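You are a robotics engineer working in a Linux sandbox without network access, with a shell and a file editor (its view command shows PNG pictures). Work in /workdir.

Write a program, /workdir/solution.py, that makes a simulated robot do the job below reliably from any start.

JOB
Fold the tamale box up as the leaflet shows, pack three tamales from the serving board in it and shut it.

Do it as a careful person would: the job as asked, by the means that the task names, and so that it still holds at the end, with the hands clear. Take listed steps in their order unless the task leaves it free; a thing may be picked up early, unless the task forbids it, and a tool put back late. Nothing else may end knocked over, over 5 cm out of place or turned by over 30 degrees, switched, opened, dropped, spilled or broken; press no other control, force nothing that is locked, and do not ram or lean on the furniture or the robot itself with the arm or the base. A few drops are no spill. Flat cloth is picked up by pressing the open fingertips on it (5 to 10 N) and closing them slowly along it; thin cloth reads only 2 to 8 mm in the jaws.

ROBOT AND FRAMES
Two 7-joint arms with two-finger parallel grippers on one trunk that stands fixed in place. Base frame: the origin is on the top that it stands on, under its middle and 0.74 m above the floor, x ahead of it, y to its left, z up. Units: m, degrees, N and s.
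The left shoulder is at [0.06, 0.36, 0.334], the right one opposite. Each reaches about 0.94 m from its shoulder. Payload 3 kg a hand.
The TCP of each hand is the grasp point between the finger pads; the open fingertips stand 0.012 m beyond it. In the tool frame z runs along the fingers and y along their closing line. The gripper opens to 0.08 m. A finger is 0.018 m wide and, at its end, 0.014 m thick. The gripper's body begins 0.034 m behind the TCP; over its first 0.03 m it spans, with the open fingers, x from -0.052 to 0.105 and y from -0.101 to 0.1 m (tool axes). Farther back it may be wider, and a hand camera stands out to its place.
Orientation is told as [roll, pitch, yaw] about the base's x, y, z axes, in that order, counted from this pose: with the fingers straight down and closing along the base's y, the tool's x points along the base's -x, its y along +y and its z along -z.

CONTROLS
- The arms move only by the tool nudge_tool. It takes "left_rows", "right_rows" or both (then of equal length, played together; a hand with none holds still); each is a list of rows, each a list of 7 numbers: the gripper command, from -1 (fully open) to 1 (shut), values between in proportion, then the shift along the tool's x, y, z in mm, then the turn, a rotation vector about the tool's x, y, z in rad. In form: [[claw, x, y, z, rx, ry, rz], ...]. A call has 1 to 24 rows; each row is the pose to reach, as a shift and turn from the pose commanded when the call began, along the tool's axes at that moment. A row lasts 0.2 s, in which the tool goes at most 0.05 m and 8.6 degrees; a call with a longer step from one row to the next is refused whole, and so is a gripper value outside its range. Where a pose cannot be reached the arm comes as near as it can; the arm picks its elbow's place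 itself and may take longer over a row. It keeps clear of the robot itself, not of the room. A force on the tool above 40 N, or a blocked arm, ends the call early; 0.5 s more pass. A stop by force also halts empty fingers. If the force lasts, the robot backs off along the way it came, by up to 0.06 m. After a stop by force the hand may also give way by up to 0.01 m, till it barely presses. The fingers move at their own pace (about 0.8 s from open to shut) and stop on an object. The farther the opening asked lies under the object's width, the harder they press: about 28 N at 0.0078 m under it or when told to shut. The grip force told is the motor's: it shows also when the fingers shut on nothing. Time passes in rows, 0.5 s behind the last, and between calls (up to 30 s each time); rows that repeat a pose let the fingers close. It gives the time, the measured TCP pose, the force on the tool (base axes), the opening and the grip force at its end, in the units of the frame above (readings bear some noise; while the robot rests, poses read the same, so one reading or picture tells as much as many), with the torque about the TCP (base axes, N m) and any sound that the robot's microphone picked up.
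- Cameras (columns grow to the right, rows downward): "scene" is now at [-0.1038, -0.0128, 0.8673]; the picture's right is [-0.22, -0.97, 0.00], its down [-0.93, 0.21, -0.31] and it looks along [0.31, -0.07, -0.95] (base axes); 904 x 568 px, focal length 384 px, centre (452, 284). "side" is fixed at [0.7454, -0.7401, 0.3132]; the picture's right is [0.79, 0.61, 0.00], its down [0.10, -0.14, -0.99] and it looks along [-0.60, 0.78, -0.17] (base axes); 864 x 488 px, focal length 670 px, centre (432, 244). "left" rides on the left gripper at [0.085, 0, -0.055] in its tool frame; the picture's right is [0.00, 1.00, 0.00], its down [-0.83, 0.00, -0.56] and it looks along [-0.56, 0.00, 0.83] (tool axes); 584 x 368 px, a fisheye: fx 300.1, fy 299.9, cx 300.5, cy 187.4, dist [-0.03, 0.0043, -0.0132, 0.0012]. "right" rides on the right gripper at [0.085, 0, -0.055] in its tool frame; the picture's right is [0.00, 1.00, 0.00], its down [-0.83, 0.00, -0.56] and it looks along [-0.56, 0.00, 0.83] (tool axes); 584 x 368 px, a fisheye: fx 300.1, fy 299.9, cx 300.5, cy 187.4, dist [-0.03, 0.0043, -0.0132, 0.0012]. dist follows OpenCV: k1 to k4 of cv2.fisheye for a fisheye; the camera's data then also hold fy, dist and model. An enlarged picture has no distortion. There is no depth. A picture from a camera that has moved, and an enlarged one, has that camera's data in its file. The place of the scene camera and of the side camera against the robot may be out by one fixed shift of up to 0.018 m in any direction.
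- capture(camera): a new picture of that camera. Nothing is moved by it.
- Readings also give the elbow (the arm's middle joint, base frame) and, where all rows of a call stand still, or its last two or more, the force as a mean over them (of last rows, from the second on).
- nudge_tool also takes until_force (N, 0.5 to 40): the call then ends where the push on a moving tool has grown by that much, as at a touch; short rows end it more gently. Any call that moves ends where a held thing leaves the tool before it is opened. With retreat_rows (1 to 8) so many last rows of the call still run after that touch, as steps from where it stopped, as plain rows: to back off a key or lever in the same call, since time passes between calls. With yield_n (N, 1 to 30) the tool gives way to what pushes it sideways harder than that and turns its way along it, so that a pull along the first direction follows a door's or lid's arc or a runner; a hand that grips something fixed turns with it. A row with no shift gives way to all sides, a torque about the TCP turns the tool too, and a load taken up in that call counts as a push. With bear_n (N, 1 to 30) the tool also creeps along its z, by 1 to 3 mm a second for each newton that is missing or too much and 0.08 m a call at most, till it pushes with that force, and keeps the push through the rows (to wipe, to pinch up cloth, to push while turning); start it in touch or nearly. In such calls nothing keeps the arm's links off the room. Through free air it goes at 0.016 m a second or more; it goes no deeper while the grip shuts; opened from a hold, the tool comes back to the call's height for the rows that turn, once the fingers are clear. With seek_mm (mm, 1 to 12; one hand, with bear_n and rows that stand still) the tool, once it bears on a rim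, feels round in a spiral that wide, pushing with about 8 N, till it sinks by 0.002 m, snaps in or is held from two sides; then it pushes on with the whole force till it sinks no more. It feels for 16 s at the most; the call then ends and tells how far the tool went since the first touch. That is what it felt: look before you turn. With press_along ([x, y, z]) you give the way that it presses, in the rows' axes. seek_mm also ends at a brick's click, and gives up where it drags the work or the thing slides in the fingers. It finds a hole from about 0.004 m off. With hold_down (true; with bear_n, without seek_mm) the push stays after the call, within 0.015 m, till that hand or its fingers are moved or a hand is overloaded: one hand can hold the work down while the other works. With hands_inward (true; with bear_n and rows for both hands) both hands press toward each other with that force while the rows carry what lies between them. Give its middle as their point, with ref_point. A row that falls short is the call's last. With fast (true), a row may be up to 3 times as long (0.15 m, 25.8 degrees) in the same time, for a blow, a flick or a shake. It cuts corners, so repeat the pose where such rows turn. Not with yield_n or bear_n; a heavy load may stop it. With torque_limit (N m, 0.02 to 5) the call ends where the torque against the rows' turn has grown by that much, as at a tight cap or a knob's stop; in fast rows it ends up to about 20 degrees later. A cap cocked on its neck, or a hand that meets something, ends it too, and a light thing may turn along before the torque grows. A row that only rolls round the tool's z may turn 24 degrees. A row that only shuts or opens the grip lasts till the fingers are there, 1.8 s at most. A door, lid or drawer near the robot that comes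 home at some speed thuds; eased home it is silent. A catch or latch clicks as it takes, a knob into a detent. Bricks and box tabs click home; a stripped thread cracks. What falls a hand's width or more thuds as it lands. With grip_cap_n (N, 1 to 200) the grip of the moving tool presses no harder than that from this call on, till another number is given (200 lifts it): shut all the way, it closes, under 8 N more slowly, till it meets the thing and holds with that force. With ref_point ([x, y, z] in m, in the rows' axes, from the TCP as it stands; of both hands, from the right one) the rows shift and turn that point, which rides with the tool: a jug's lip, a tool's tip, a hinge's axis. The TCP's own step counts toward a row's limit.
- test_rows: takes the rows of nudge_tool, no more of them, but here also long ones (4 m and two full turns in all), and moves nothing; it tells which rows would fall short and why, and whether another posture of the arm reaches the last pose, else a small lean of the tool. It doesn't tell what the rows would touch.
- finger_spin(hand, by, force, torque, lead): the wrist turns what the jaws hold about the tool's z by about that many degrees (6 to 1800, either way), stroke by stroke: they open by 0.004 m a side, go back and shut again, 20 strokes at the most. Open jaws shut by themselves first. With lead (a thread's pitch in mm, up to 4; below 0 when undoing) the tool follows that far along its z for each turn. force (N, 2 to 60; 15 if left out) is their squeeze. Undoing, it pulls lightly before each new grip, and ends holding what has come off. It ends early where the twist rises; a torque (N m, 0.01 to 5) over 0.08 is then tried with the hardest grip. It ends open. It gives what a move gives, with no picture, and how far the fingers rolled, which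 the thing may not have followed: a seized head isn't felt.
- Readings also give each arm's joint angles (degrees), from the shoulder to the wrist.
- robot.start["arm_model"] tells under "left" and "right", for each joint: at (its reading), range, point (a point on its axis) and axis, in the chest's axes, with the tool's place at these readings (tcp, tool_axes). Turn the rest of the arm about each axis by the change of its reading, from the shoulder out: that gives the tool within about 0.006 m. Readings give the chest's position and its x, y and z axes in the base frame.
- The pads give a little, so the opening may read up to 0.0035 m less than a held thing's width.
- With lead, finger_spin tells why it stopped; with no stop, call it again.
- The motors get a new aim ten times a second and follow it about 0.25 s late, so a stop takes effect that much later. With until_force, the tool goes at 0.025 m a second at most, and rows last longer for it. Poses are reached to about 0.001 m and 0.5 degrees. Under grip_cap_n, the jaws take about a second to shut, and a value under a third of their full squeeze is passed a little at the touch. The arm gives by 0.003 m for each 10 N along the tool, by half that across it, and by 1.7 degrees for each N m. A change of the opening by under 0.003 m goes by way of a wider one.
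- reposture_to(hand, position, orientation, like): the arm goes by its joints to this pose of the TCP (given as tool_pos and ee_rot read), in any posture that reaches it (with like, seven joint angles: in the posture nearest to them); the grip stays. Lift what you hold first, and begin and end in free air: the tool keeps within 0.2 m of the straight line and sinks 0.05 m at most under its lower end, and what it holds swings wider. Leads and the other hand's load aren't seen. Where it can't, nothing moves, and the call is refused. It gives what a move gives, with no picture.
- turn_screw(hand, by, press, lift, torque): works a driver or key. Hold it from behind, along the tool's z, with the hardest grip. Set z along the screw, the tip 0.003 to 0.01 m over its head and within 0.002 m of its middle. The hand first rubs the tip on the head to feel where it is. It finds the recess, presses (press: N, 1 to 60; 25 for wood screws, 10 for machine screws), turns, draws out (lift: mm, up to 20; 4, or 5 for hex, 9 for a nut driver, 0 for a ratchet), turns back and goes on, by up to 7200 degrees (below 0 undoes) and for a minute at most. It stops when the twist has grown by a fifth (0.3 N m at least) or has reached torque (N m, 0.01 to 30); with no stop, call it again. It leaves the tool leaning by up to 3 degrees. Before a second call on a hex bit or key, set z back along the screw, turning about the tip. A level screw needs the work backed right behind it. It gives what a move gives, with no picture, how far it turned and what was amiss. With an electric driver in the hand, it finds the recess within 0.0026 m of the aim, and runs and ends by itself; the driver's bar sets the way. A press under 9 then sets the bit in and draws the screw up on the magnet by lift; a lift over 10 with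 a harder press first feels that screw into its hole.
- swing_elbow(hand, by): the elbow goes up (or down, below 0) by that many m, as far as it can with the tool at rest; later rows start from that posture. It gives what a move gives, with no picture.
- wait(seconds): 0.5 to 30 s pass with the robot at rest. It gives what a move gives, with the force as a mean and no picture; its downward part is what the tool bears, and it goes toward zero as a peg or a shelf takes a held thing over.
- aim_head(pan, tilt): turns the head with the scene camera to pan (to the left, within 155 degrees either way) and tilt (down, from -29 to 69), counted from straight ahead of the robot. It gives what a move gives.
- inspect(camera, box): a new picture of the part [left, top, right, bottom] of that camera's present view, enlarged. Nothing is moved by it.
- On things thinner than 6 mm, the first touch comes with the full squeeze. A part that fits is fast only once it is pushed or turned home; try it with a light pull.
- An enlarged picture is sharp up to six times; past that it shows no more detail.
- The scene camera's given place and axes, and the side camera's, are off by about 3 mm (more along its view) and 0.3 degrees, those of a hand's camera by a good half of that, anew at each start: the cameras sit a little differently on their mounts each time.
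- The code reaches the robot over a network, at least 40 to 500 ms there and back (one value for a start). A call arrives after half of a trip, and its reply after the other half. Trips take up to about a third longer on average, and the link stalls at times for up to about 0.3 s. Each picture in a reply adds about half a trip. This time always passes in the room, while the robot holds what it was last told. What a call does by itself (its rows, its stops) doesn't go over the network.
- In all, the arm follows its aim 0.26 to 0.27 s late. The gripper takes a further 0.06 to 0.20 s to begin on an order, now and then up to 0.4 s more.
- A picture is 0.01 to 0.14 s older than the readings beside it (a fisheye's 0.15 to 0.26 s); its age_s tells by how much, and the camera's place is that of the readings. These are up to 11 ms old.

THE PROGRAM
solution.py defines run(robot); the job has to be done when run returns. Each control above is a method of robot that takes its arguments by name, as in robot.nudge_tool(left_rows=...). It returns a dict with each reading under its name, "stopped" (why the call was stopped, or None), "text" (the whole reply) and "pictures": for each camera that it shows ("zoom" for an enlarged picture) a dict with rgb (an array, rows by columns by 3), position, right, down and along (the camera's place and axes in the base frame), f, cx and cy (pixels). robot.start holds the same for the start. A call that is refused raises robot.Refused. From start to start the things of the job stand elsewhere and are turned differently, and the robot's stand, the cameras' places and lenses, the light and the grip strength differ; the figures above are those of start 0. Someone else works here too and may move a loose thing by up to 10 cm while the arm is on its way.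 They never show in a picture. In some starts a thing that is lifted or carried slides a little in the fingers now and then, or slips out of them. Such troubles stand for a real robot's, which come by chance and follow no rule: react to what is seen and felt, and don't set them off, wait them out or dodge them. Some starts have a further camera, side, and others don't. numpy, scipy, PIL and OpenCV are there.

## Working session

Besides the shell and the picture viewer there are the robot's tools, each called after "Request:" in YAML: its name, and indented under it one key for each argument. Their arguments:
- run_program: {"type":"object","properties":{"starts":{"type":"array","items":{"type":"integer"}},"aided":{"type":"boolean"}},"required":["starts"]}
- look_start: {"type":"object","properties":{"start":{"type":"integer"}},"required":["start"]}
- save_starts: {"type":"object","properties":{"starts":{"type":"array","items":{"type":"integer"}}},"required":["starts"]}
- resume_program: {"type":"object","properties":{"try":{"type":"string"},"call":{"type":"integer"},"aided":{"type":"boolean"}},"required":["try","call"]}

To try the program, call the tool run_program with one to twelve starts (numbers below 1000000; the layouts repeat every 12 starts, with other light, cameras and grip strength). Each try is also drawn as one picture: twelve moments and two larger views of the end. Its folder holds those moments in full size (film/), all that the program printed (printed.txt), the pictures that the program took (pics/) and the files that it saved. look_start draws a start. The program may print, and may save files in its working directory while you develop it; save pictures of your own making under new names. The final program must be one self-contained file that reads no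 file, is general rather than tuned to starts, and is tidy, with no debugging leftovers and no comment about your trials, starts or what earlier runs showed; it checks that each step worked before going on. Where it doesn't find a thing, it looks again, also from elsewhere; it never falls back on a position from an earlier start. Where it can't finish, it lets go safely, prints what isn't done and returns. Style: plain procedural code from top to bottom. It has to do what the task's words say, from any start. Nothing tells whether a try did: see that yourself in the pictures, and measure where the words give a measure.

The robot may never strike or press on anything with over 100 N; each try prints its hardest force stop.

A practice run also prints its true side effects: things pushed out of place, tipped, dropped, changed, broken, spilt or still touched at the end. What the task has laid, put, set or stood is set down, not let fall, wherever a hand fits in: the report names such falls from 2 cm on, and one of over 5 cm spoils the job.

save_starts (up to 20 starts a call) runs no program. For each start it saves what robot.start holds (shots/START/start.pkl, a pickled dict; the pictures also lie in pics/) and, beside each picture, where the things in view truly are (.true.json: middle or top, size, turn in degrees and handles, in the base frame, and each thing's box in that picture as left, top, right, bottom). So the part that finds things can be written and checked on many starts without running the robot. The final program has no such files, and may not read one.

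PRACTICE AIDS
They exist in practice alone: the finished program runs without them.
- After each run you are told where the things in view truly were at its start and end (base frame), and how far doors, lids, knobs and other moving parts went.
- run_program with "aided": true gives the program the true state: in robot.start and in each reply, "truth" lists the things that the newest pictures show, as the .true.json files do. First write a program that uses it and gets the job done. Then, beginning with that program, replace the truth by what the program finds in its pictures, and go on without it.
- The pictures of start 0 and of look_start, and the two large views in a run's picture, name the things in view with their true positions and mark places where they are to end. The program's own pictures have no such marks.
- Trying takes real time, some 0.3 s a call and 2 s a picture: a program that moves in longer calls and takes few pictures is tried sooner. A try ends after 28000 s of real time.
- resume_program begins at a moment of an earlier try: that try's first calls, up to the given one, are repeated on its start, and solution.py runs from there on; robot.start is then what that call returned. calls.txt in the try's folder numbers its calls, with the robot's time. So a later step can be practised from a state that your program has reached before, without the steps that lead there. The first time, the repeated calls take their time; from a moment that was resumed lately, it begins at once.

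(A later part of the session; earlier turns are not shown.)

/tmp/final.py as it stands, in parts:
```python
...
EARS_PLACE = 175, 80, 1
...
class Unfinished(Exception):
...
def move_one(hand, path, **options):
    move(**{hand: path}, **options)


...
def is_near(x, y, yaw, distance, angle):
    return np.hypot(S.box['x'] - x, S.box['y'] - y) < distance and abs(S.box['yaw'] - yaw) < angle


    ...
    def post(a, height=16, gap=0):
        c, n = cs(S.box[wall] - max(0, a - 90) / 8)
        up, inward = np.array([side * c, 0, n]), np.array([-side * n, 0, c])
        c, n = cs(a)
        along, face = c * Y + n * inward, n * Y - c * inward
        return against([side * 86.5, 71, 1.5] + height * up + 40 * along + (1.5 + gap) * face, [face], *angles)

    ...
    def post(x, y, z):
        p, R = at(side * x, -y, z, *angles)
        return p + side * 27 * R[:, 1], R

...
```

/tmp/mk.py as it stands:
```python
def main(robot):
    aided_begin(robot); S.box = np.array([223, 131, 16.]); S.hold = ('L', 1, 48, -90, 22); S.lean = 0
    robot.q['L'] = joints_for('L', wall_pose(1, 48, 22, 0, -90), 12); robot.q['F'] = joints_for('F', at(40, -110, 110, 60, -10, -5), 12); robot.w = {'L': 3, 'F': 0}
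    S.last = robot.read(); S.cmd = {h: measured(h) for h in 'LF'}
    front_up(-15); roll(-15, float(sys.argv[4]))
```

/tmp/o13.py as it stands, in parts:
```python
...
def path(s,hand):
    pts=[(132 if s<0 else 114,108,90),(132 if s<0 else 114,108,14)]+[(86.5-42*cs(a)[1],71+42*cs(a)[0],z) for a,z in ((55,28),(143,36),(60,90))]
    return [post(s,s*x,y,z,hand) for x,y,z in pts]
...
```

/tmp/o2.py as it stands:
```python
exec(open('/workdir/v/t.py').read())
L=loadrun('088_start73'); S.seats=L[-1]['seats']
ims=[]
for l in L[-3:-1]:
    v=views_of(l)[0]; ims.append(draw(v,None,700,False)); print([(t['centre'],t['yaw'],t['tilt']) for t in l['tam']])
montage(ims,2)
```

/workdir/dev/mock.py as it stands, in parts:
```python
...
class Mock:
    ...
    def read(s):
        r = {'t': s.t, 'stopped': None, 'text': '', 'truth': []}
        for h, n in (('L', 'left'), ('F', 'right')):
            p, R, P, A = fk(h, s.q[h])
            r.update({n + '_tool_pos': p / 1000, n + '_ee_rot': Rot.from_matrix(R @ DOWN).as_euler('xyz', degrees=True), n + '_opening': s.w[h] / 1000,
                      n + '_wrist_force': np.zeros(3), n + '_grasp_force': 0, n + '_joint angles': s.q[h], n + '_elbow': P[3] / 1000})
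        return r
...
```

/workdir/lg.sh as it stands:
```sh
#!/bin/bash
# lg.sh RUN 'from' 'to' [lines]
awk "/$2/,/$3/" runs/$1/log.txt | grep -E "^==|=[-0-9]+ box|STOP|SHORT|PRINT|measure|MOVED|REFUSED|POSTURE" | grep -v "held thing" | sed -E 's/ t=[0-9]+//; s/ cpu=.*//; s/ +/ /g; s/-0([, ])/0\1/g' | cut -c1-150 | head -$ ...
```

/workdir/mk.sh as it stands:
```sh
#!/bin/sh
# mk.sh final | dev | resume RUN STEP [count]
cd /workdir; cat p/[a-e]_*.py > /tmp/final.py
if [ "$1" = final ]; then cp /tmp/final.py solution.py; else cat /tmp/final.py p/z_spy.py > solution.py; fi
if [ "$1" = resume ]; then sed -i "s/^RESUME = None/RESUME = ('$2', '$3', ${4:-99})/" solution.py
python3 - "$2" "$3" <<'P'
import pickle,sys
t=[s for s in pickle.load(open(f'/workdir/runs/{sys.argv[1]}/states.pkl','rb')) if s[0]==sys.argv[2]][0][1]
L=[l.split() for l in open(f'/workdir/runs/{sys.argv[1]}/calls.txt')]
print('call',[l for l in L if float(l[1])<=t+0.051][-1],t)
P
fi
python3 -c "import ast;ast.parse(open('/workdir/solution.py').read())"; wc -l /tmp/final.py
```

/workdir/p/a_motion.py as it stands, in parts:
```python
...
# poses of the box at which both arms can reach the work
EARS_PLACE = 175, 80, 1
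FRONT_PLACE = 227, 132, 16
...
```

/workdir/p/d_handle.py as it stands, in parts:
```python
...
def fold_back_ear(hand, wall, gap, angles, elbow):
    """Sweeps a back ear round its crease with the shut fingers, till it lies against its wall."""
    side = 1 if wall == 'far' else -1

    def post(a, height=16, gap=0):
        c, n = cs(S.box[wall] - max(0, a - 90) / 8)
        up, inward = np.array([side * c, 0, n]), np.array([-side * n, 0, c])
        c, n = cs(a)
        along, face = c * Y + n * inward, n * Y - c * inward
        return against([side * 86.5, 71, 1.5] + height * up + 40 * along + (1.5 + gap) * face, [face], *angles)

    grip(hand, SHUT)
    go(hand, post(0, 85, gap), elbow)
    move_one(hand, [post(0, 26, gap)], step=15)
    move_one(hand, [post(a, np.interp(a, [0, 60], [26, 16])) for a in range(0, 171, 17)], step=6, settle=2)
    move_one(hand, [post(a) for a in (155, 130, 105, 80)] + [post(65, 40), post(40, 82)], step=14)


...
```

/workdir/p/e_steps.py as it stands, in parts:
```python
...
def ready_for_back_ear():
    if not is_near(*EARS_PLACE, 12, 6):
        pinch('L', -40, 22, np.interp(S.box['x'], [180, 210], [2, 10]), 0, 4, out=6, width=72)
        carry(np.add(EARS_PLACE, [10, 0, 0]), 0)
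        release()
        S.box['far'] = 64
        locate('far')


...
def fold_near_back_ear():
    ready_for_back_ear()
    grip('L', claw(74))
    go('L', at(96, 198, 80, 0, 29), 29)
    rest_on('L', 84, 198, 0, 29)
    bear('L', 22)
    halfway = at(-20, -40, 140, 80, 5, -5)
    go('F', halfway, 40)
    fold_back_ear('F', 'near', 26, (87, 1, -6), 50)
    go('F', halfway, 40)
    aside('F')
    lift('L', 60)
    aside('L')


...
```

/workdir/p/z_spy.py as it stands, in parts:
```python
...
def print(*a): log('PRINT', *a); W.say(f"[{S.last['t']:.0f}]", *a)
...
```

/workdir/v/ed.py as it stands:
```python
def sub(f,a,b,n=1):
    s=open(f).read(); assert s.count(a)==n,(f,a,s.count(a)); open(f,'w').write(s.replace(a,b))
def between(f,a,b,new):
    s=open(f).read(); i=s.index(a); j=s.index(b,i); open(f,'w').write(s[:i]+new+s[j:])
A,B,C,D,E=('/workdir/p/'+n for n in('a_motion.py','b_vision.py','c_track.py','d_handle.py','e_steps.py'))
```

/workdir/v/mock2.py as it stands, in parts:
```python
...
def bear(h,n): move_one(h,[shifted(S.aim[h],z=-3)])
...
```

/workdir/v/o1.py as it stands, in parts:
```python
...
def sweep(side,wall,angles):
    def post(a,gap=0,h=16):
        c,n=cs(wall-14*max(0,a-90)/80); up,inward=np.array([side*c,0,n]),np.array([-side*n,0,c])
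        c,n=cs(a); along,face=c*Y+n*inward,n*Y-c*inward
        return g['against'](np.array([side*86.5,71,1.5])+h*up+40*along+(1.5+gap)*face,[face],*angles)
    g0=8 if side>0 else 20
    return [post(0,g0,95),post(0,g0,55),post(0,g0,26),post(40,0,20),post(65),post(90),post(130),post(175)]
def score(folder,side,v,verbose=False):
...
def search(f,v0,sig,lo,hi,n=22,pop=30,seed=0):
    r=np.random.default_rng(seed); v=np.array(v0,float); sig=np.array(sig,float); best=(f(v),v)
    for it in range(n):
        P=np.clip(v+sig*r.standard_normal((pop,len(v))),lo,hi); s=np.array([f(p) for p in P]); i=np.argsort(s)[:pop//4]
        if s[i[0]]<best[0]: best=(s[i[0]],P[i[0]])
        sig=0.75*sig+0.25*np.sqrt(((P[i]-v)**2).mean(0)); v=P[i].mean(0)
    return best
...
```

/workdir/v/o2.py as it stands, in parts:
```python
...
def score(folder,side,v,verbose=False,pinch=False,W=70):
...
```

Request:
run_program:
  starts: [106,122]
  aided: true

```text
start 106: the program ran to its end; ended at 621 s after 315 calls; force stops 0; side effects: none; picture: runs/097_start106/film.png
truly, at the start (base frame, m): tamale box middle [0.199, 0.117, 0.002], turned 9.0 degrees; tamale middle [0.072, -0.195, 0.022], turned 5.0 degrees; tamale box inside top [0.198, 0.118, 0.003], turned 9.0 degrees; tamale middle [0.154, -0.195, 0.022], turned 0.0 degrees; tamale middle [0.236, -0.195, 0.022], turned -5.0 degrees; tamale box right front ear middle [0.326, 0.035, 0.002], turned to -0.0 degrees (shut 90.0, open 0.0); tamale box right side middle [0.311, 0.134, 0.002], turned to -0.0 degrees (shut 90.0, open 0.0); tamale box right back ear middle [0.295, 0.233, 0.002], turned to 0.0 degrees (shut 90.0, open 0.0)
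truly, at the end (base frame, m): tamale box middle [0.24, 0.064, 0.002], turned 14.0 degrees; tamale middle [0.073, -0.199, 0.022], turned 3.0 degrees; tamale box inside top [0.239, 0.065, 0.003], turned 14.0 degrees; tamale middle [0.155, -0.202, 0.022], turned -2.0 degrees; tamale middle [0.237, -0.205, 0.022], turned -7.0 degrees; tamale box inner wall middle [0.279, -0.092, 0.002], turned to 0.3 degrees (shut 90.0, open 0.0); tamale box right back ear middle [0.292, 0.15, 0.039], turned to 88.7 degrees (shut 90.0, open 0.0); tamale box wall top middle [0.271, -0.063, 0.002], turned to 0.5 degrees (shut 90.0, open 0.0); serving board middle [0.155, -0.203, 0.006], turned 88.0 degrees; tamale box right side middle [0.335, 0.087, 0.026], turned to 64.8 degrees (shut 90.0, open 0.0); tamale box right front ear middle [0.359, -0.01, 0.025], turned to 0.1 degrees (shut 90.0, open 0.0); tamale box front wall middle [0.264, -0.034, 0.002], turned to 0.6 degrees (shut 90.0, open 0.0); tamale box right lid wing middle [0.291, 0.282, 0.002], turned to 0.0 degrees (shut 90.0, open 0.0); tamale box left front ear middle [0.167, -0.056, 0.026], turned to -16.5 degrees (shut 90.0, open 0.0); tamale box back wall middle [0.216, 0.162, 0.002], turned to -1.0 degrees (shut 90.0, open 0.0); tamale box lid middle [0.193, 0.254, 0.002], turned to 0.8 degrees (shut 90.0, open 0.0)
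truly, parts that move: tamale box right front ear turns from 90 (shut) to 0 (open) degrees: -0 at the start, -0 to 0.1 on the way, 0.1 at the end; tamale box right side turns from 90 (shut) to 0 (open) degrees: -0 at the start, -0 to 115.4 on the way, 64.8 at the end; tamale box right back ear turns from 90 (shut) to 0 (open) degrees: 0 at the start, 0 to 170.7 on the way, 88.7 at the end; tamale box right lid wing turns from 90 (shut) to 0 (open) degrees: 0 at the start, 0 to 0.1 on the way, 0 at the end; tamale box inner wall turns from 90 (shut) to 0 (open) degrees: -0 at the start, -0 to 0.4 on the way, 0.3 at the end; tamale box wall top turns from 90 (shut) to 0 (open) degrees: -0 at the start, -0 to 0.5 on the way, 0.5 at the end; tamale box front wall turns from 90 (shut) to 0 (open) degrees: -0 at the start, -0 to 2 on the way, 0.6 at the end; tamale box left front ear turns from 90 (shut) to 0 (open) degrees: -0 at the start, -38.8 to 0.2 on the way, -16.5 at the end
[297] Trying to fold the near back ear in: the card is not bent far enough.
[360] Trying to fold the near back ear in: the card is not bent far enough.
[423] Trying to fold the near back ear in: the card is not bent far enough.
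[486] Trying to fold the near back ear in: the card is not bent far enough.
[552] Trying to fold the near back ear in: the card is not bent far enough.
[620] Trying to fold the near back ear in: the card is not bent far enough.
[620] Stopped: six attempts failed. Not done: fold the near back ear in, fold the front ears in, crease the front, raise the front, roll the front over, raise the back wall, fold the flap, fold the near wing, fold the far wing, pack three tamales, shut the box.

start 122: the program ran to its end; ended at 648 s after 331 calls; force stops 0; side effects: none; picture: runs/097_start122/film.png
truly, at the start (base frame, m): tamale box middle [0.138, -0.144, 0.002], turned 171.0 degrees; tamale middle [0.178, 0.195, 0.022], turned -175.0 degrees; tamale box inside top [0.137, -0.145, 0.003], turned 171.0 degrees; tamale middle [0.014, 0.195, 0.022], turned 175.0 degrees; tamale middle [0.096, 0.195, 0.022], turned -180.0 degrees; box leaflet middle [0.411, -0.19, 0.133], turned -90.0 degrees; tamale box left front ear middle [0.265, -0.063, 0.002], turned to -0.0 degrees (shut 90.0, open 0.0); tamale box left side middle [0.249, -0.161, 0.002], turned to -0.0 degrees (shut 90.0, open 0.0); tamale box inner wall middle [0.163, 0.014, 0.002], turned to -0.0 degrees (shut 90.0, open 0.0); tamale box wall top middle [0.158, -0.015, 0.002], turned to -0.0 degrees (shut 90.0, open 0.0); tamale box front wall middle [0.153, -0.044, 0.002], turned to -0.0 degrees (shut 90.0, open 0.0); door lever middle [0.722, 0.612, 0.281], turned to -0.0 degrees (shut 0.0, open 40.0); tamale box left back ear middle [0.234, -0.26, 0.002], turned to 0.0 degrees (shut 90.0, open 0.0)
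truly, at the end (base frame, m): tamale box middle [0.237, -0.063, 0.002], turned 166.0 degrees; tamale middle [0.179, 0.203, 0.022], turned -173.0 degrees; tamale box inside top [0.237, -0.065, 0.003], turned 166.0 degrees; tamale middle [0.015, 0.197, 0.022], turned 177.0 degrees; tamale middle [0.097, 0.2, 0.022], turned -178.0 degrees; box leaflet middle [0.464, -0.191, 0.133], turned -92.0 degrees; tamale box inner wall middle [0.275, 0.093, 0.002], turned to 0.2 degrees (shut 90.0, open 0.0); tamale box left back ear middle [0.29, -0.149, 0.039], turned to 88.3 degrees (shut 90.0, open 0.0); tamale box wall top middle [0.268, 0.064, 0.002], turned to 0.4 degrees (shut 90.0, open 0.0); tamale box left side middle [0.333, -0.086, 0.026], turned to 64.5 degrees (shut 90.0, open 0.0); tamale box left front ear middle [0.356, 0.011, 0.026], turned to 0.9 degrees (shut 90.0, open 0.0); tamale box front wall middle [0.261, 0.035, 0.002], turned to 0.3 degrees (shut 90.0, open 0.0); tamale box left lid wing middle [0.289, -0.281, 0.002], turned to 0.0 degrees (shut 90.0, open 0.0); tamale box right front ear middle [0.165, 0.057, 0.026], turned to -15.0 degrees (shut 90.0, open 0.0); tamale box back wall middle [0.213, -0.161, 0.002], turned to -0.8 degrees (shut 90.0, open 0.0); serving board middle [0.097, 0.2, 0.006], turned -88.0 degrees
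truly, parts that move: tamale box left front ear turns from 90 (shut) to 0 (open) degrees: -0 at the start, -0 to 1.4 on the way, 0.9 at the end; tamale box left side turns from 90 (shut) to 0 (open) degrees: -0 at the start, -0 to 115.3 on the way, 64.5 at the end; tamale box inner wall turns from 90 (shut) to 0 (open) degrees: -0 at the start, -0 to 0.3 on the way, 0.2 at the end; tamale box wall top turns from 90 (shut) to 0 (open) degrees: -0 at the start, -0 to 0.5 on the way, 0.4 at the end; tamale box front wall turns from 90 (shut) to 0 (open) degrees: -0 at the start, -0 to 0.8 on the way, 0.3 at the end; door lever turns from 0 (shut) to 40 (open) degrees: -0 at the start, -0 to -0 on the way, -0 at the end; tamale box left back ear turns from 90 (shut) to 0 (open) degrees: 0 at the start, 0 to 169.6 on the way, 88.3 at the end; tamale box left lid wing turns from 90 (shut) to 0 (open) degrees: 0 at the start, 0 to 0.2 on the way, 0 at the end
[328] Trying to fold the near back ear in: the card is not bent far enough.
[392] Trying to fold the near back ear in: the card is not bent far enough.
[457] Trying to fold the near back ear in: the card is not bent far enough.
[520] Trying to fold the near back ear in: the card is not bent far enough.
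[584] Trying to fold the near back ear in: the card is not bent far enough.
[647] Trying to fold the near back ear in: the card is not bent far enough.
[647] Stopped: six attempts failed. Not done: fold the near back ear in, fold the front ears in, crease the front, raise the front, roll the front over, raise the back wall, fold the flap, fold the near wing, fold the far wing, pack three tamales, shut the box.
```

```bash
cd /workdir; sed -n '/== fold the far back/,$p' runs/097_start106/log.txt | cut -c1-200 | sed -n '14,50p'; ls runs/097_start106/film runs/097_start122/film | tr '\n' ' '; awk '$2>262 && $2<290' runs/097_start106/calls.txt
```

```text
fold_far_back_ear:1199 t=224 F=147,-311,190 f=0,-0,0 w=80.2 |  box=182,79,1
fold_far_back_ear:1200 t=228 go F  |  box=182,79,1
   measure #27 SF share=0.72 err [1.6 0.5 0.1]  cpu=0.1
rest_on:867 t=230 F=-0,-90,13 f=-0,0,-0 w=80.2 |  box=182,79,1
rest_on:868 t=231 F=0,-90,3 f=0,-1,4 w=80.2 |  box=182,79,0
bear:877 t=233 F=0,-90,3 f=0,-4,17 w=80.2 |  box=182,79,0
fold_back_ear:1063 t=234 L=153,109,270 f=0,-0,0 w=0.0 |  box=182,79,0
fold_back_ear:1064 t=237 go L  |  box=182,79,0
fold_back_ear:1065 t=238 L=116,110,16 f=-1,-0,0 w=0.0 |  box=182,79,0
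fold_back_ear:1066 t=245 L=79,34,26 f=-0,0,-0 w=0.0 | F=55 Fbe=171 box=182,78,0
fold_back_ear:1067 t=249 L=109,112,83 f=0,-0,0 w=0.0 | Fbe=89 box=182,78,0
fold_far_back_ear:1204 t=251 go L  |  box=182,79,0
fold_far_back_ear:1205 t=254 F=-1,-89,86 f=0,-0,0 w=80.2 |  box=182,79,0
fold_far_back_ear:1206 t=257 go F  |  box=182,79,0
   measure #28 S share=0.91 err [2.2 0.4 0.2] F=55(55) Fbe=89(89) cpu=0.8
== fold the near back ear in t=256.9
fold_near_back_ear:1211 t=259 L=152,110,270 f=-0,0,0 w=73.6 |  box=182,79,0
fold_near_back_ear:1212 t=262 go L  |  box=182,79,0
   measure #30 SL share=0.89 err [2.0 0.1 0.1]  cpu=0.2
rest_on:867 t=264 L=84,198,17 f=0,-0,-0 w=73.6 |  box=182,79,0
rest_on:868 t=265 L=84,198,7 f=-2,1,9 w=73.6 |  box=182,79,0
bear:877 t=267 L=84,198,7 f=-5,2,28 w=73.6 |  box=182,79,0
bear:877 t=268 L=84,198,7 f=-4,2,20 w=73.6 |  box=182,79,0
fold_near_back_ear:1216 t=271 go F  |  box=182,79,0
fold_back_ear:1063 t=273 F=-20,-40,140 f=0,0,0 w=0.0 |  box=182,79,0
fold_back_ear:1064 t=275 go F  |  box=182,79,0
fold_back_ear:1065 t=276 F=-134,111,18 f=0,1,0 w=0.0 | Nbe=-15 box=182,79,0
fold_back_ear:1066 t=284 F=-71,33,24 f=-1,-0,0 w=0.0 | N=86 Nbe=3 TAM 73,-198,22 TAM 155,-201,22 TAM 237,-203,22 box=242,62,14
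fold_back_ear:1067 t=288 F=-91,112,85 f=-0,-1,-0 w=0.0 | N=80 box=241,62,14
fold_near_back_ear:1218 t=290 go F  |  box=241,62,14
fold_near_back_ear:1219 t=293 go F  |  box=241,62,14
fold_near_back_ear:1220 t=295 L=84,196,64 f=0,0,-0 w=73.6 |  box=240,63,14
fold_near_back_ear:1221 t=297 go L  | MOVED serving board [1.0 -6.0 0.0] box=240,63,14
   measure #31 S share=0.79 err [2.1 0.7 0.2] N=81(80) Nbe=1(2) cpu=0.8
PRINT Trying to fold the near back ear in: the card is not bent far enough.
   measure #32 S share=0.78 err [2.0 0.8 0.2] F=54(55) N=81(80) Nbe=1(2) cpu=1.1
pinch:957 t=300 L=121,101,270 f=0,0,-0 w=71.9 |  box=240,63,14
runs/097_start106/film: 00_0s.png 01_29s.png 02_55s.png 03_89s.png 04_117s.png 05_150s.png 06_192s.png 07_242s.png 08_305s.png 09_420s.png 10_522s.png 11_621s.png  runs/097_start122/film: 00_0s.png 01_29s.png 02_55s.png 03_97s.png 04_125s.png 05_160s.png 06_200s.png 07_255s.png 08_318s.png 09_444s.png 10_549s.png 11_648s.png 135 263.5 s nudge_tool
136 265.1 s nudge_tool
137 266.6 s nudge_tool
138 268.0 s nudge_tool
139 271.1 s reposture_to
140 272.6 s nudge_tool
141 274.9 s reposture_to
142 276.3 s nudge_tool
143 280.4 s nudge_tool
144 284.4 s nudge_tool
145 287.6 s nudge_tool
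146 289.6 s reposture_to
```

```bash
cd /workdir; export OMP_NUM_THREADS=1; cat > /tmp/s3.py <<'P'
import sys; sys.path.insert(0,'/workdir/v')
from o2 import *
lo=[170,74,-8,-30,-22,-20,0,60,190,-20,-10,-6,0]; hi=[200,135,14,120,-8.5,12,60,92,205,20,35,6,60]
seed=int(sys.argv[1])
for v0 in ([178,78,1,95,-10,0,50,84,198,0,29,0,29],[185,78,0,80,-10,-4,45,84,198,0,29,0,29]):
    s,v=search(lambda v:score('F',-1,v,W=74),v0,[5,4,3,10,3,4,6,8,4,5,4,2,8],lo,hi,seed=seed); print(round(s,2),np.round(v).astype(int).tolist()); score('F',-1,v,True,W=74)
score('F',-1,[181,80,0,87,1,-6,50,84,198,0,29,0,29],True,W=74)
P
sed -i 's/post(0,g0,26),post(40,0,20)/post(0,g0,15),post(40,0,15)/; s/post(0,g0,95)/post(0,g0,85)/' v/o1.py
python3 /tmp/s3.py 0 > /tmp/o0.txt & python3 /tmp/s3.py 1 > /tmp/o1.txt; wait; cat /tmp/o0.txt /tmp/o1.txt
```

```text
2.09 [191, 74, 0, 89, -8, -4, 55, 90, 204, 18, 28, 3, 34]
Lself=67(strip/l2) Lleaf=18(hand) Llim=10(j4) Lcard=19() Fbase=65(hand/col) Fpole=36(wrist/) Fcard=9() {'F': [12, 57, 66, 136, -91, 54, 55], 'L': [-58, 34, 54, 161, -43, 38, 60]}
2.09 [198, 76, 2, 91, -8, -5, 55, 92, 205, 16, 29, 4, 28]
Lself=71(wrist/l2) Lleaf=18(hand) Llim=8(j4) Lcard=21() Fbase=70(hand/col) Fpole=36(wrist/) Fcard=9() {'F': [10, 57, 66, 137, -93, 53, 51], 'L': [-55, 29, 50, 162, -34, 33, 51]}
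Lself=63(wrist/l2) Lleaf=30(hand) Llim=7(j4) Lcard=-2() Fbase=62(hand/col) Fcard=5() {'F': [13, 53, 61, 136, -84, 41, 51], 'L': [-52, 29, 51, 163, -39, 36, 41]}
2.13 [189, 74, -2, 94, -9, -6, 60, 87, 205, 19, 29, 3, 31]
Lself=73(strip/l2) Lleaf=17(hand) Llim=10(j4) Lcard=19() Fbase=64(hand/col) Fpole=37(wrist/) Fcard=9() {'F': [9, 62, 68, 137, -96, 59, 53], 'L': [-55, 32, 53, 160, -41, 37, 59]}
2.07 [200, 74, 1, 88, -8, -4, 58, 81, 202, -19, 29, 4, 31]
Lself=69(strip/l2) Lleaf=20(l7) Ltable=24() Llim=9(j4) Lcard=18() Fbase=67(hand/col) Fpole=41(wrist/) Fcard=9() {'F': [9, 60, 68, 136, -93, 58, 53], 'L': [-56, 32, 52, 161, -39, 36, 19]}
Lself=63(wrist/l2) Lleaf=30(hand) Llim=7(j4) Lcard=-2() Fbase=62(hand/col) Fcard=5() {'F': [13, 53, 61, 136, -84, 41, 51], 'L': [-52, 29, 51, 163, -39, 36, 41]}
```

```bash
cd /workdir; export OMP_NUM_THREADS=1; cat > /tmp/e.py <<'P'
exec(open('v/ed.py').read())
sub(E,"26, (87, 1, -6), 50)","24, (90, -10, -4), 55)")
sub(E,"np.add(EARS_PLACE, [10, 0, 0])","np.add(EARS_PLACE, [7, 0, 0])")
sub(E,"is_near(*EARS_PLACE, 12, 6)","is_near(*EARS_PLACE, 9, 5)")
sub(E,"bear('L', 22)","bear('L', 18)")
sub(A,"EARS_PLACE = 175, 80, 1","EARS_PLACE = 185, 77, 0")
sub(D,'''    move_one(hand, [post(0, 26, gap)], step=15)
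    move_one(hand, [post(a, np.interp(a, [0, 60], [26, 16])) for a in range(0, 171, 17)], step=6, settle=2)
''','''    move_one(hand, [post(0, gap=gap)], step=15)
    move_one(hand, [post(a) for a in range(0, 171, 17)], step=6, settle=2)
''')
sub(D,'''    """Sweeps a back ear round its crease with the shut fingers, till it lies against its wall."""''','''    """Sweeps a back ear round its crease with the shut fingers. They push low, so that its wall stays as it is."""''')
sub(D,"def post(a, height=16, gap=0):","def post(a, height=15, gap=0):")
P
python3 /tmp/e.py; ./mk.sh dev; python3 v/mock2.py 2>&1 | sed -n '/far back ear/,/front ears/p' | cut -c1-200
```

```text
1628 /tmp/final.py
== fold the far back ear in 247
   wander [-10. -14. -51.]
== fold the near back ear in 311
   wander [45. 16. 10.]
fold_back_ear:1064 go Fpole=24(wrist/)
   wander [45. 16. 10.]
== fold the front ears in 358
```

Request:
run_program:
  starts: [106,122]
  aided: true

```text
start 106: the program ran to its end; ended at 1251 s after 614 calls; force stops 4, the hardest at 49 N; side effects: none; picture: runs/098_start106/film.png
truly, at the start (base frame, m): tamale box middle [0.199, 0.117, 0.002], turned 9.0 degrees; tamale middle [0.072, -0.195, 0.022], turned 5.0 degrees; tamale box inside top [0.198, 0.118, 0.003], turned 9.0 degrees; tamale middle [0.154, -0.195, 0.022], turned 0.0 degrees; tamale middle [0.236, -0.195, 0.022], turned -5.0 degrees; tamale box right front ear middle [0.326, 0.035, 0.002], turned to -0.0 degrees (shut 90.0, open 0.0); tamale box right side middle [0.311, 0.134, 0.002], turned to -0.0 degrees (shut 90.0, open 0.0); tamale box right back ear middle [0.295, 0.233, 0.002], turned to 0.0 degrees (shut 90.0, open 0.0)
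truly, at the end (base frame, m): tamale box middle [0.176, -0.032, 0.002], turned -3.0 degrees; tamale middle [0.074, -0.2, 0.022], turned 3.0 degrees; tamale box inside top [0.176, -0.031, 0.003], turned -3.0 degrees; tamale middle [0.156, -0.204, 0.022], turned -2.0 degrees; tamale middle [0.238, -0.207, 0.022], turned -7.0 degrees; tamale box right front ear middle [0.229, -0.106, 0.028], turned to 89.6 degrees (shut 90.0, open 0.0); tamale box wall top middle [0.172, -0.103, 0.055], turned to 86.9 degrees (shut 90.0, open 0.0); tamale box right lid wing middle [0.288, 0.158, 0.03], turned to 0.2 degrees (shut 90.0, open 0.0); tamale box lid flap middle [0.19, 0.237, 0.064], turned to 50.6 degrees (shut 90.0, open 0.0); serving board middle [0.156, -0.204, 0.006], turned 88.0 degrees; tamale box front wall middle [0.172, -0.107, 0.028], turned to 89.5 degrees (shut 90.0, open 0.0); tamale box right side middle [0.262, -0.037, 0.028], turned to 89.5 degrees (shut 90.0, open 0.0); tamale box inner wall middle [0.172, -0.1, 0.029], turned to 92.3 degrees (shut 90.0, open 0.0); tamale box lid middle [0.186, 0.16, 0.029], turned to -0.6 degrees (shut 90.0, open 0.0); tamale box left front ear middle [0.114, -0.1, 0.029], turned to 89.6 degrees (shut 90.0, open 0.0); tamale box right back ear middle [0.237, 0.036, 0.028], turned to 88.6 degrees (shut 90.0, open 0.0)
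truly, parts that move: tamale box right front ear turns from 90 (shut) to 0 (open) degrees: -0 at the start, -0 to 127.8 on the way, 89.6 at the end; tamale box right side turns from 90 (shut) to 0 (open) degrees: -0 at the start, -0 to 109.2 on the way, 89.5 at the end; tamale box right back ear turns from 90 (shut) to 0 (open) degrees: 0 at the start, 0 to 170.1 on the way, 88.6 at the end; tamale box right lid wing turns from 90 (shut) to 0 (open) degrees: 0 at the start, 0 to 0.9 on the way, 0.2 at the end; tamale box inner wall turns from 90 (shut) to 0 (open) degrees: -0 at the start, -7.5 to 100.7 on the way, 92.3 at the end; tamale box wall top turns from 90 (shut) to 0 (open) degrees: -0 at the start, -0.1 to 97.9 on the way, 86.9 at the end; tamale box front wall turns from 90 (shut) to 0 (open) degrees: -0 at the start, -0.6 to 90.6 on the way, 89.5 at the end; tamale box left front ear turns from 90 (shut) to 0 (open) degrees: -0 at the start, -33.9 to 124 on the way, 89.6 at the end
[286] Trying to fold the near back ear in: the card is not bent far enough.
[333] Trying to fold the near back ear in: a hand is blocked.
[369] Trying to fold the near back ear in: a hand is blocked.
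[660] Trying to fold the flap: the card is not bent far enough.
[768] Trying to fold the flap: the card is not bent far enough.
[882] Trying to fold the flap: the card is not bent far enough.
[998] Trying to fold the flap: the card is not bent far enough.
[1113] Trying to fold the flap: the card is not bent far enough.
[1223] Trying to fold the flap: the card is not bent far enough.
[1251] Stopped: six attempts failed. Not done: fold the flap, fold the near wing, fold the far wing, pack three tamales, shut the box.

start 122: the program ran to its end; ended at 951 s after 469 calls; force stops 1, the hardest at 43 N; side effects: tamale box left side is still touched; picture: runs/098_start122/film.png
truly, at the start (base frame, m): tamale box middle [0.138, -0.144, 0.002], turned 171.0 degrees; tamale middle [0.178, 0.195, 0.022], turned -175.0 degrees; tamale box inside top [0.137, -0.145, 0.003], turned 171.0 degrees; tamale middle [0.014, 0.195, 0.022], turned 175.0 degrees; tamale middle [0.096, 0.195, 0.022], turned -180.0 degrees; box leaflet middle [0.411, -0.19, 0.133], turned -90.0 degrees; tamale box left front ear middle [0.265, -0.063, 0.002], turned to -0.0 degrees (shut 90.0, open 0.0); tamale box left side middle [0.249, -0.161, 0.002], turned to -0.0 degrees (shut 90.0, open 0.0); tamale box inner wall middle [0.163, 0.014, 0.002], turned to -0.0 degrees (shut 90.0, open 0.0); tamale box wall top middle [0.158, -0.015, 0.002], turned to -0.0 degrees (shut 90.0, open 0.0); tamale box front wall middle [0.153, -0.044, 0.002], turned to -0.0 degrees (shut 90.0, open 0.0); door lever middle [0.722, 0.612, 0.281], turned to -0.0 degrees (shut 0.0, open 40.0); tamale box left back ear middle [0.234, -0.26, 0.002], turned to 0.0 degrees (shut 90.0,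 open 0.0)
truly, at the end (base frame, m): tamale box middle [0.262, 0.125, 0.082], turned 175.0 degrees; tamale middle [0.179, 0.207, 0.022], turned -172.0 degrees; tamale box inside top [0.262, 0.124, 0.083], turned 175.0 degrees; tamale middle [0.016, 0.199, 0.022], turned 178.0 degrees; tamale middle [0.098, 0.203, 0.022], turned -177.0 degrees; tamale box left front ear middle [0.326, 0.191, 0.109], turned to 89.6 degrees (shut 90.0, open 0.0); tamale box left side middle [0.348, 0.117, 0.11], turned to 89.0 degrees (shut 90.0, open 0.0); tamale box inner wall middle [0.268, 0.193, 0.108], turned to 91.7 degrees (shut 90.0, open 0.0); tamale box wall top middle [0.268, 0.197, 0.134], turned to 87.5 degrees (shut 90.0, open 0.0); tamale box front wall middle [0.269, 0.2, 0.108], turned to 89.5 degrees (shut 90.0, open 0.0); tamale box left back ear middle [0.312, 0.049, 0.11], turned to 87.5 degrees (shut 90.0, open 0.0); tamale box right front ear middle [0.211, 0.202, 0.107], turned to 89.6 degrees (shut 90.0, open 0.0); tamale box back wall middle [0.253, 0.026, 0.088], turned to 11.3 degrees (shut 90.0, open 0.0); tamale box lid flap middle [0.236, -0.141, 0.141], turned to 62.4 degrees (shut 90.0, open 0.0); tamale box right side middle [0.175, 0.134, 0.107], turned to 89.1 degrees (shut 90.0, open 0.0); tamale box right back ear middle [0.198, 0.06, 0.108], turned to 89.2 degrees (shut 90.0, open 0.0)
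truly, parts that move: tamale box left front ear turns from 90 (shut) to 0 (open) degrees: -0 at the start, -0 to 128.7 on the way, 89.6 at the end; tamale box left side turns from 90 (shut) to 0 (open) degrees: -0 at the start, -0 to 114.8 on the way, 89 at the end; tamale box inner wall turns from 90 (shut) to 0 (open) degrees: -0 at the start, -7.3 to 107.7 on the way, 91.7 at the end; tamale box wall top turns from 90 (shut) to 0 (open) degrees: -0 at the start, -0 to 97.4 on the way, 87.5 at the end; tamale box front wall turns from 90 (shut) to 0 (open) degrees: -0 at the start, -0.2 to 91.2 on the way, 89.5 at the end; door lever turns from 0 (shut) to 40 (open) degrees: -0 at the start, -0 to -0 on the way, -0 at the end; tamale box left back ear turns from 90 (shut) to 0 (open) degrees: 0 at the start, 0 to 169.2 on the way, 87.5 at the end; tamale box left lid wing turns from 90 (shut) to 0 (open) degrees: 0 at the start, 0 to 1.7 on the way, 0.2 at the end
[331] Trying to fold the near back ear in: the card is not bent far enough.
[454] Trying to fold the front ears in: the card is not bent far enough.
[692] Trying to fold the flap: the card is not bent far enough.
[800] Trying to fold the flap: the card is not bent far enough.
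[912] Trying to fold the flap: the card is not bent far enough.
[930] While letting go: a pose is out of reach.
[931] While letting go: a pose is out of reach.
[933] While letting go: a pose is out of reach.
[948] While letting go: a pose is out of reach.
[949] While letting go: a pose is out of reach.
[951] While letting go: a pose is out of reach.
[951] Stopped: the box does not lie in the fingers as it should. Not done: fold the flap, fold the near wing, fold the far wing, pack three tamales, shut the box.
```

```bash
cd /workdir; for s in 106 122; do echo "#### $s"; sed -n '/== fold the near back/,/== fold the front/p' runs/098_start$s/log.txt | grep -E "fold_back_ear:106[56]|STOP|SHORT|PRINT|measure.*Nbe|bear" | cut -c1-190; done; ./lg.sh 098_start122 '== fold the front' '== crease the front' 30 | cut -c1-190
```

```text
#### 106
bear:877 t=257 L=84,198,7 f=-3,1,19 w=73.7 |  box=186,75,-1
fold_back_ear:1065 t=265 F=-129,111,8 f=-0,1,0 w=0.2 |  box=186,75,-1
fold_back_ear:1066 t=273 F=-67,37,24 f=4,10,-1 w=0.2 | N=36 Nfe=-5 Nbe=118 back=-3 lid=2 TAM 74,-200,22 TAM 156,-203,22 TAM 238,-206,22 box=229,57,11 tilt=1
   measure #28 S share=0.77 err [0.6 1.4 0.1] N=49(65) Nbe=88(60) cpu=0.7
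PRINT Trying to fold the near back ear in: the card is not bent far enough.
   measure #29 S share=0.76 err [0.5 1.6 0.0] F=53(53) N=49(65) Nbe=88(60) cpu=1.0
bear:877 t=320 L=84,198,7 f=-6,2,23 w=74.0 |  box=184,74,-1
bear:877 t=322 L=84,198,7 f=-2,2,15 w=74.0 |  box=184,74,-1
bear:877 t=323 L=84,198,7 f=-3,1,19 w=74.0 |  box=184,74,-1
   STOP in row 5 (right hand): the force on the tool passed its limit at 49 N (the readings are from after the
   STOP in row 7 (right hand): the force on the tool passed its limit at 49 N (the readings are from after the
fold_back_ear:1065 t=333 F=-143,111,3 f=0,0,1 w=2.5 | N=69 Nbe=56 box=184,74,-1
PRINT Trying to fold the near back ear in: a hand is blocked.
   measure #35 S share=0.83 err [0.6 1.4 -0.1] F=61(61) N=49(69) Nbe=87(56) cpu=1.2
bear:877 t=359 L=84,199,7 f=-3,1,18 w=74.0 |  box=184,73,-1
   STOP in row 5 (right hand): the force on the tool passed its limit at 45 N (the readings are from after the
   STOP in row 7 (right hand): the force on the tool passed its limit at 44 N (the readings are from after the
fold_back_ear:1065 t=369 F=-143,111,3 f=1,0,3 w=0.0 | N=72 Nbe=54 box=184,73,-1
PRINT Trying to fold the near back ear in: a hand is blocked.
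   measure #38 S share=0.83 err [0.6 1.6 -0.1] F=62(61) N=54(72) Nbe=87(54) cpu=1.1
bear:877 t=395 L=84,198,7 f=-3,2,18 w=74.4 |  box=185,73,-1
fold_back_ear:1065 t=403 F=-138,112,2 f=-13,-6,32 w=0.3 |  box=185,73,-1
fold_back_ear:1066 t=411 F=-83,34,28 f=1,1,1 w=0.3 | N=50 Nfe=-5 Nbe=172 box=185,73,-1
   measure #41 S share=0.87 err [0.7 1.4 0.0] N=62(62) Nbe=89(91) cpu=0.7
#### 122
bear:877 t=301 L=83,199,7 f=-6,6,24 w=73.4 |  box=187,75,-1
bear:877 t=303 L=83,199,7 f=-5,2,16 w=73.4 |  box=187,75,-1
fold_back_ear:1065 t=311 F=-129,112,8 f=-1,-0,-0 w=0.0 |  box=187,75,-1
fold_back_ear:1066 t=318 F=-68,36,24 f=2,7,-0 w=0.0 | N=34 Nfe=-3 Nbe=108 back=-2 TAM 179,-206,22 TAM 16,-198,22 TAM 98,-203,22 box=236,55,12
   measure #37 S share=0.89 err [-0.5 -0.7 -0.1] N=65(66) Nbe=59(55) cpu=0.9
PRINT Trying to fold the near back ear in: the card is not bent far enough.
   measure #38 S share=0.89 err [-0.6 -0.7 -0.2] F=56(55) N=65(66) Nbe=60(55) cpu=1.2
   STOP in row 4 (right hand): the held thing left the tool; the commanded pose is now the measured one
bear:877 t=366 L=84,198,7 f=-4,1,22 w=74.3 |  box=191,77,0
bear:877 t=368 L=84,198,7 f=-4,-3,19 w=74.3 |  box=191,77,0
fold_back_ear:1065 t=376 F=-131,112,3 f=1,2,13 w=0.0 | N=72 Nbe=49 box=191,77,0
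fold_back_ear:1066 t=383 F=-78,35,26 f=1,1,1 w=0.0 | N=56 Nbe=172 box=191,77,0
   measure #44 S share=0.93 err [-0.3 -0.8 -0.1] N=62(62) Nbe=89(90) cpu=0.7
== fold the front ears in.1
 measure #46 SL share=0.81 err [-0.1 -0.8 -0.0] 
pinch:963 L=84,48,23 f=0,0,2 w=3.1 | F=92 N=65 box=189,77,0
fold_front_ears:1255 L=86,47,23 f=0,0,0 w=3.0 | F=90 box=200,88,-3
fold_front_ear:1083 F=25,-93,24 f=1,-1,0 w=40.0 | Ffe=73 box=199,90,-3
fold_front_ear:1084 F=21,-56,30 f=0,-1,0 w=39.9 | Ffe=129 box=200,89,-3
fold_front_ear:1085 F=41,-111,80 f=0,0,0 w=40.1 | Ffe=66 box=200,89,-3
fold_front_ears:1258 L=82,47,24 f=-1,0,2 w=3.4 | F=92 box=224,149,16
fold_front_ear:1081 go F | N=67 box=224,149,16
fold_front_ear:1083 F=-24,-90,34 f=-1,-1,-1 w=40.1 | N=81 Nfe=78 box=224,149,16
fold_front_ear:1084 F=-21,-54,39 f=0,-1,0 w=40.0 | N=78 Nfe=120 box=223,149,16
fold_front_ear:1085 F=-39,-107,91 f=1,-1,0 w=40.0 | N=76 Nfe=61 box=223,149,16
hold_for_front:1245 L=86,48,23 f=0,0,0 w=2.9 | F=90 box=226,133,16
 measure #49 SLF share=0.73 err [-1.6 0.0 0.1 -0.0 0.0] Ffe=64(66) Nfe=41(61)
PRINT Trying to fold the front ears in: the card is not bent far enough.
release:1009 L=97,48,18 f=0,0,0 w=60.5 | F=65 box=202,130,8
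 measure #50 S share=0.84 err [-0.2 -0.9 -0.2] F=66(65) Ffe=66(66) Nfe=43(61)
 measure #52 SL share=0.65 err [-0.6 -0.9 -0.2] 
 measure #52 SL share=0.65 err [-0.6 -0.9 -0.2] 
pinch:963 L=83,49,24 f=1,0,2 w=3.9 | F=92 box=198,129,8
fold_front_ear:1083 F=-22,-91,34 f=-1,0,-1 w=40.0 | Nfe=78 box=224,150,16
fold_front_ear:1084 F=-20,-54,40 f=0,0,0 w=40.0 | N=74 Nfe=119 box=224,150,16
fold_front_ear:1085 F=-42,-109,92 f=0,0,0 w=40.0 | Nfe=64 box=224,150,16
hold_for_front:1245 L=86,47,24 f=0,0,0 w=2.7 | F=89 box=227,132,16
 measure #55 SLF share=0.71 err [-1.5 -0.4 0.0 -0.0 0.0] Ffe=64(65) Nfe=60(64)
== crease the front.1
```

```bash
cd /workdir; sed -n '/== raise the back/,$p' runs/098_start106/log.txt | grep -v "^pinch\|^release" | cut -c1-190 | head -52
```

```text
== raise the back wall t=581.0
   measure #55 SF share=0.95 err [0.0 1.7 -0.2]  cpu=0.1
hoist:995 t=596 F=86,-45,26 f=0,-0,-0 w=2.2 | back=-3 box=210,-22,2 up=79 tilt=1
   measure #58 SLF share=0.70 err [0.2 -0.6 -0.1 -1.0 -2.2]  cpu=0.2
   measure #58 SLF share=0.70 err [0.2 -0.6 -0.1 -1.0 -2.2]  cpu=0.2
   measure #58 SLF share=0.70 err [0.2 -0.6 -0.1 -1.0 -2.2]  cpu=0.2
   measure #58 SLF share=0.70 err [0.2 -0.6 -0.1 -1.0 -2.2]  cpu=0.2
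   measure #58 SLF share=0.70 err [0.2 -0.6 -0.1 -1.0 -2.2]  cpu=0.2
hold_tray_up:1357 t=602 F=87,-44,24 f=-0,-0,-0 w=2.2 |  box=291,-142,20 up=77 tilt=1
hold_tray_up:1357 t=606 F=86,-45,26 f=-0,-0,-0 w=2.2 |  box=341,-302,20 up=79 tilt=1
raise_back:1363 t=610 F=87,-45,26 f=-0,-0,-1 w=2.2 |  box=341,-312,19 up=107 tilt=42
raise_back:1364 t=611 L=166,458,-196 f=0,-0,0 w=75.8 |  box=341,-312,19 up=107 tilt=42
raise_back:1365 t=613 go L  | lid=-2 box=341,-312,19 up=107 tilt=42
   measure #61 SLF share=0.44 err [-0.2 0.4 0.3 -1.4 -3.2]  cpu=0.2
   measure #61 SLF share=0.34 err [3.5 3.2 -4.2 -3.5 -4.8]  cpu=0.2
   measure #61 SLF share=0.50 err [-1.2 4.0 -0.3 0.7 -0.1]  cpu=0.2
   measure #61 SLF share=0.28 err [-1.8 7.3 -0.7 -6.6 -7.4]  cpu=0.2
   measure #61 SLF share=0.44 err [-1.9 4.7 0.6 -1.4 -2.4]  cpu=0.2
raise_back:1367 t=617 L=-54,268,12 f=0,-0,-0 w=75.8 |  box=341,-312,19 up=107 tilt=42
raise_back:1368 t=622 L=-60,35,212 f=0,1,0 w=75.9 F=86,-45,25 f=-0,-0,-1 w=2.2 | lid=10 box=351,-288,20 up=78 tilt=1
raise_back:1370 t=626 L=-58,212,143 f=1,-0,0 w=75.9 | back=35 box=351,-287,20 up=78 tilt=1
raise_back:1371 t=628 L=-46,274,143 f=0,-0,-1 w=59.8 | back=32 box=351,-287,20 up=78 tilt=1
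   measure #64 SLF share=0.61 err [-0.1 2.6 0.3 -2.4 -0.2] back=33(32) cpu=1.1
   measure #64 SLF share=0.61 err [-0.1 2.6 0.3 -2.4 -0.2] back=33(32) cpu=1.0
   measure #64 SLF share=0.61 err [-0.1 2.6 0.3 -2.4 -0.2] back=33(32) cpu=1.0
   measure #64 SLF share=0.42 err [2.0 0.2 -1.2 -4.4 -4.4] back=35(32) cpu=1.1
   measure #64 SLF share=0.61 err [-0.1 2.6 0.3 -2.4 -0.2] back=33(32) cpu=1.1
== fold the flap t=628.3
fold_flap:1383 t=636 L=-44,250,116 f=0,0,-0 w=59.8 |  box=351,-288,20 up=78 tilt=1
fold_flap:1384 t=638 L=-44,250,116 f=0,0,-0 w=5.4 |  box=351,-288,20 up=78 tilt=1
fold_flap:1385 t=643 L=-44,274,19 f=2,-3,-0 w=5.8 F=86,-44,25 f=-2,3,0 w=2.2 | flap=46 box=341,-298,20 up=97 tilt=20
fold_flap:1386 t=647 L=-45,256,20 f=0,1,0 w=5.4 F=87,-45,25 f=-0,-1,-1 w=2.2 | flap=110 box=341,-289,21 up=83 tilt=6
   STOP in row 3 (left hand): the held thing left the tool; the commanded pose is now the measured one
   STOP in row 3 (left hand): the held thing left the tool; the commanded pose is now the measured one
   STOP in row 3 (left hand): the held thing left the tool; the commanded pose is now the measured one
fold_flap:1387 t=655 L=-45,233,125 f=1,-2,-2 w=4.8 F=86,-45,26 f=-1,2,1 w=2.2 | flap=52 box=350,-288,20 up=80
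fold_flap:1388 t=656 L=-45,231,169 f=-0,-0,0 w=59.7 | back=14 box=351,-289,20 up=79 tilt=1
fold_flap:1389 t=660 go L  |  box=351,-289,20 up=79 tilt=1
   measure #67 SLF share=0.48 err [-0.8 3.6 0.2 -0.1 2.3] back=12(14) flap=53(52) cpu=1.6
   measure #67 SLF share=0.47 err [-0.8 3.0 0.3 -1.2 0.9] back=14(14) flap=51(52) cpu=1.6
   measure #67 SLF share=0.48 err [-0.8 3.6 0.2 -0.1 2.3] back=12(14) flap=53(52) cpu=1.7
   measure #67 SLF share=0.48 err [-0.9 3.4 0.2 -0.4 1.9] back=12(14) flap=52(52) cpu=1.6
   measure #67 SLF share=0.49 err [-0.8 3.6 0.2 -0.2 2.2] back=12(14) flap=53(52) cpu=1.7
PRINT Trying to fold the flap: the card is not bent far enough.
let_go:1131 t=669 go L  |  box=351,-289,20 up=78 tilt=1
set_down:1001 t=671 F=86,-46,26 f=0,0,-1 w=2.2 |  box=351,-289,20 up=78 tilt=1
set_down:1002 t=679 F=86,-45,26 f=-0,0,-1 w=2.2 |  box=210,-34,-3 up=78 tilt=2
set_down:1003 t=682 F=85,-44,27 f=0,0,0 w=2.2 |  box=174,-33,-3 tilt=1
   measure #68 S share=0.97 err [0.7 1.6 0.2] F=90(89) back=14(14) flap=52(52) cpu=1.0
   REFUSED reposture_to it found no way there; nothing moved
   REFUSED reposture_to it found no way there; nothing moved
   measure #70 SF share=0.87 err [0.6 1.5 0.2]  cpu=0.1
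```

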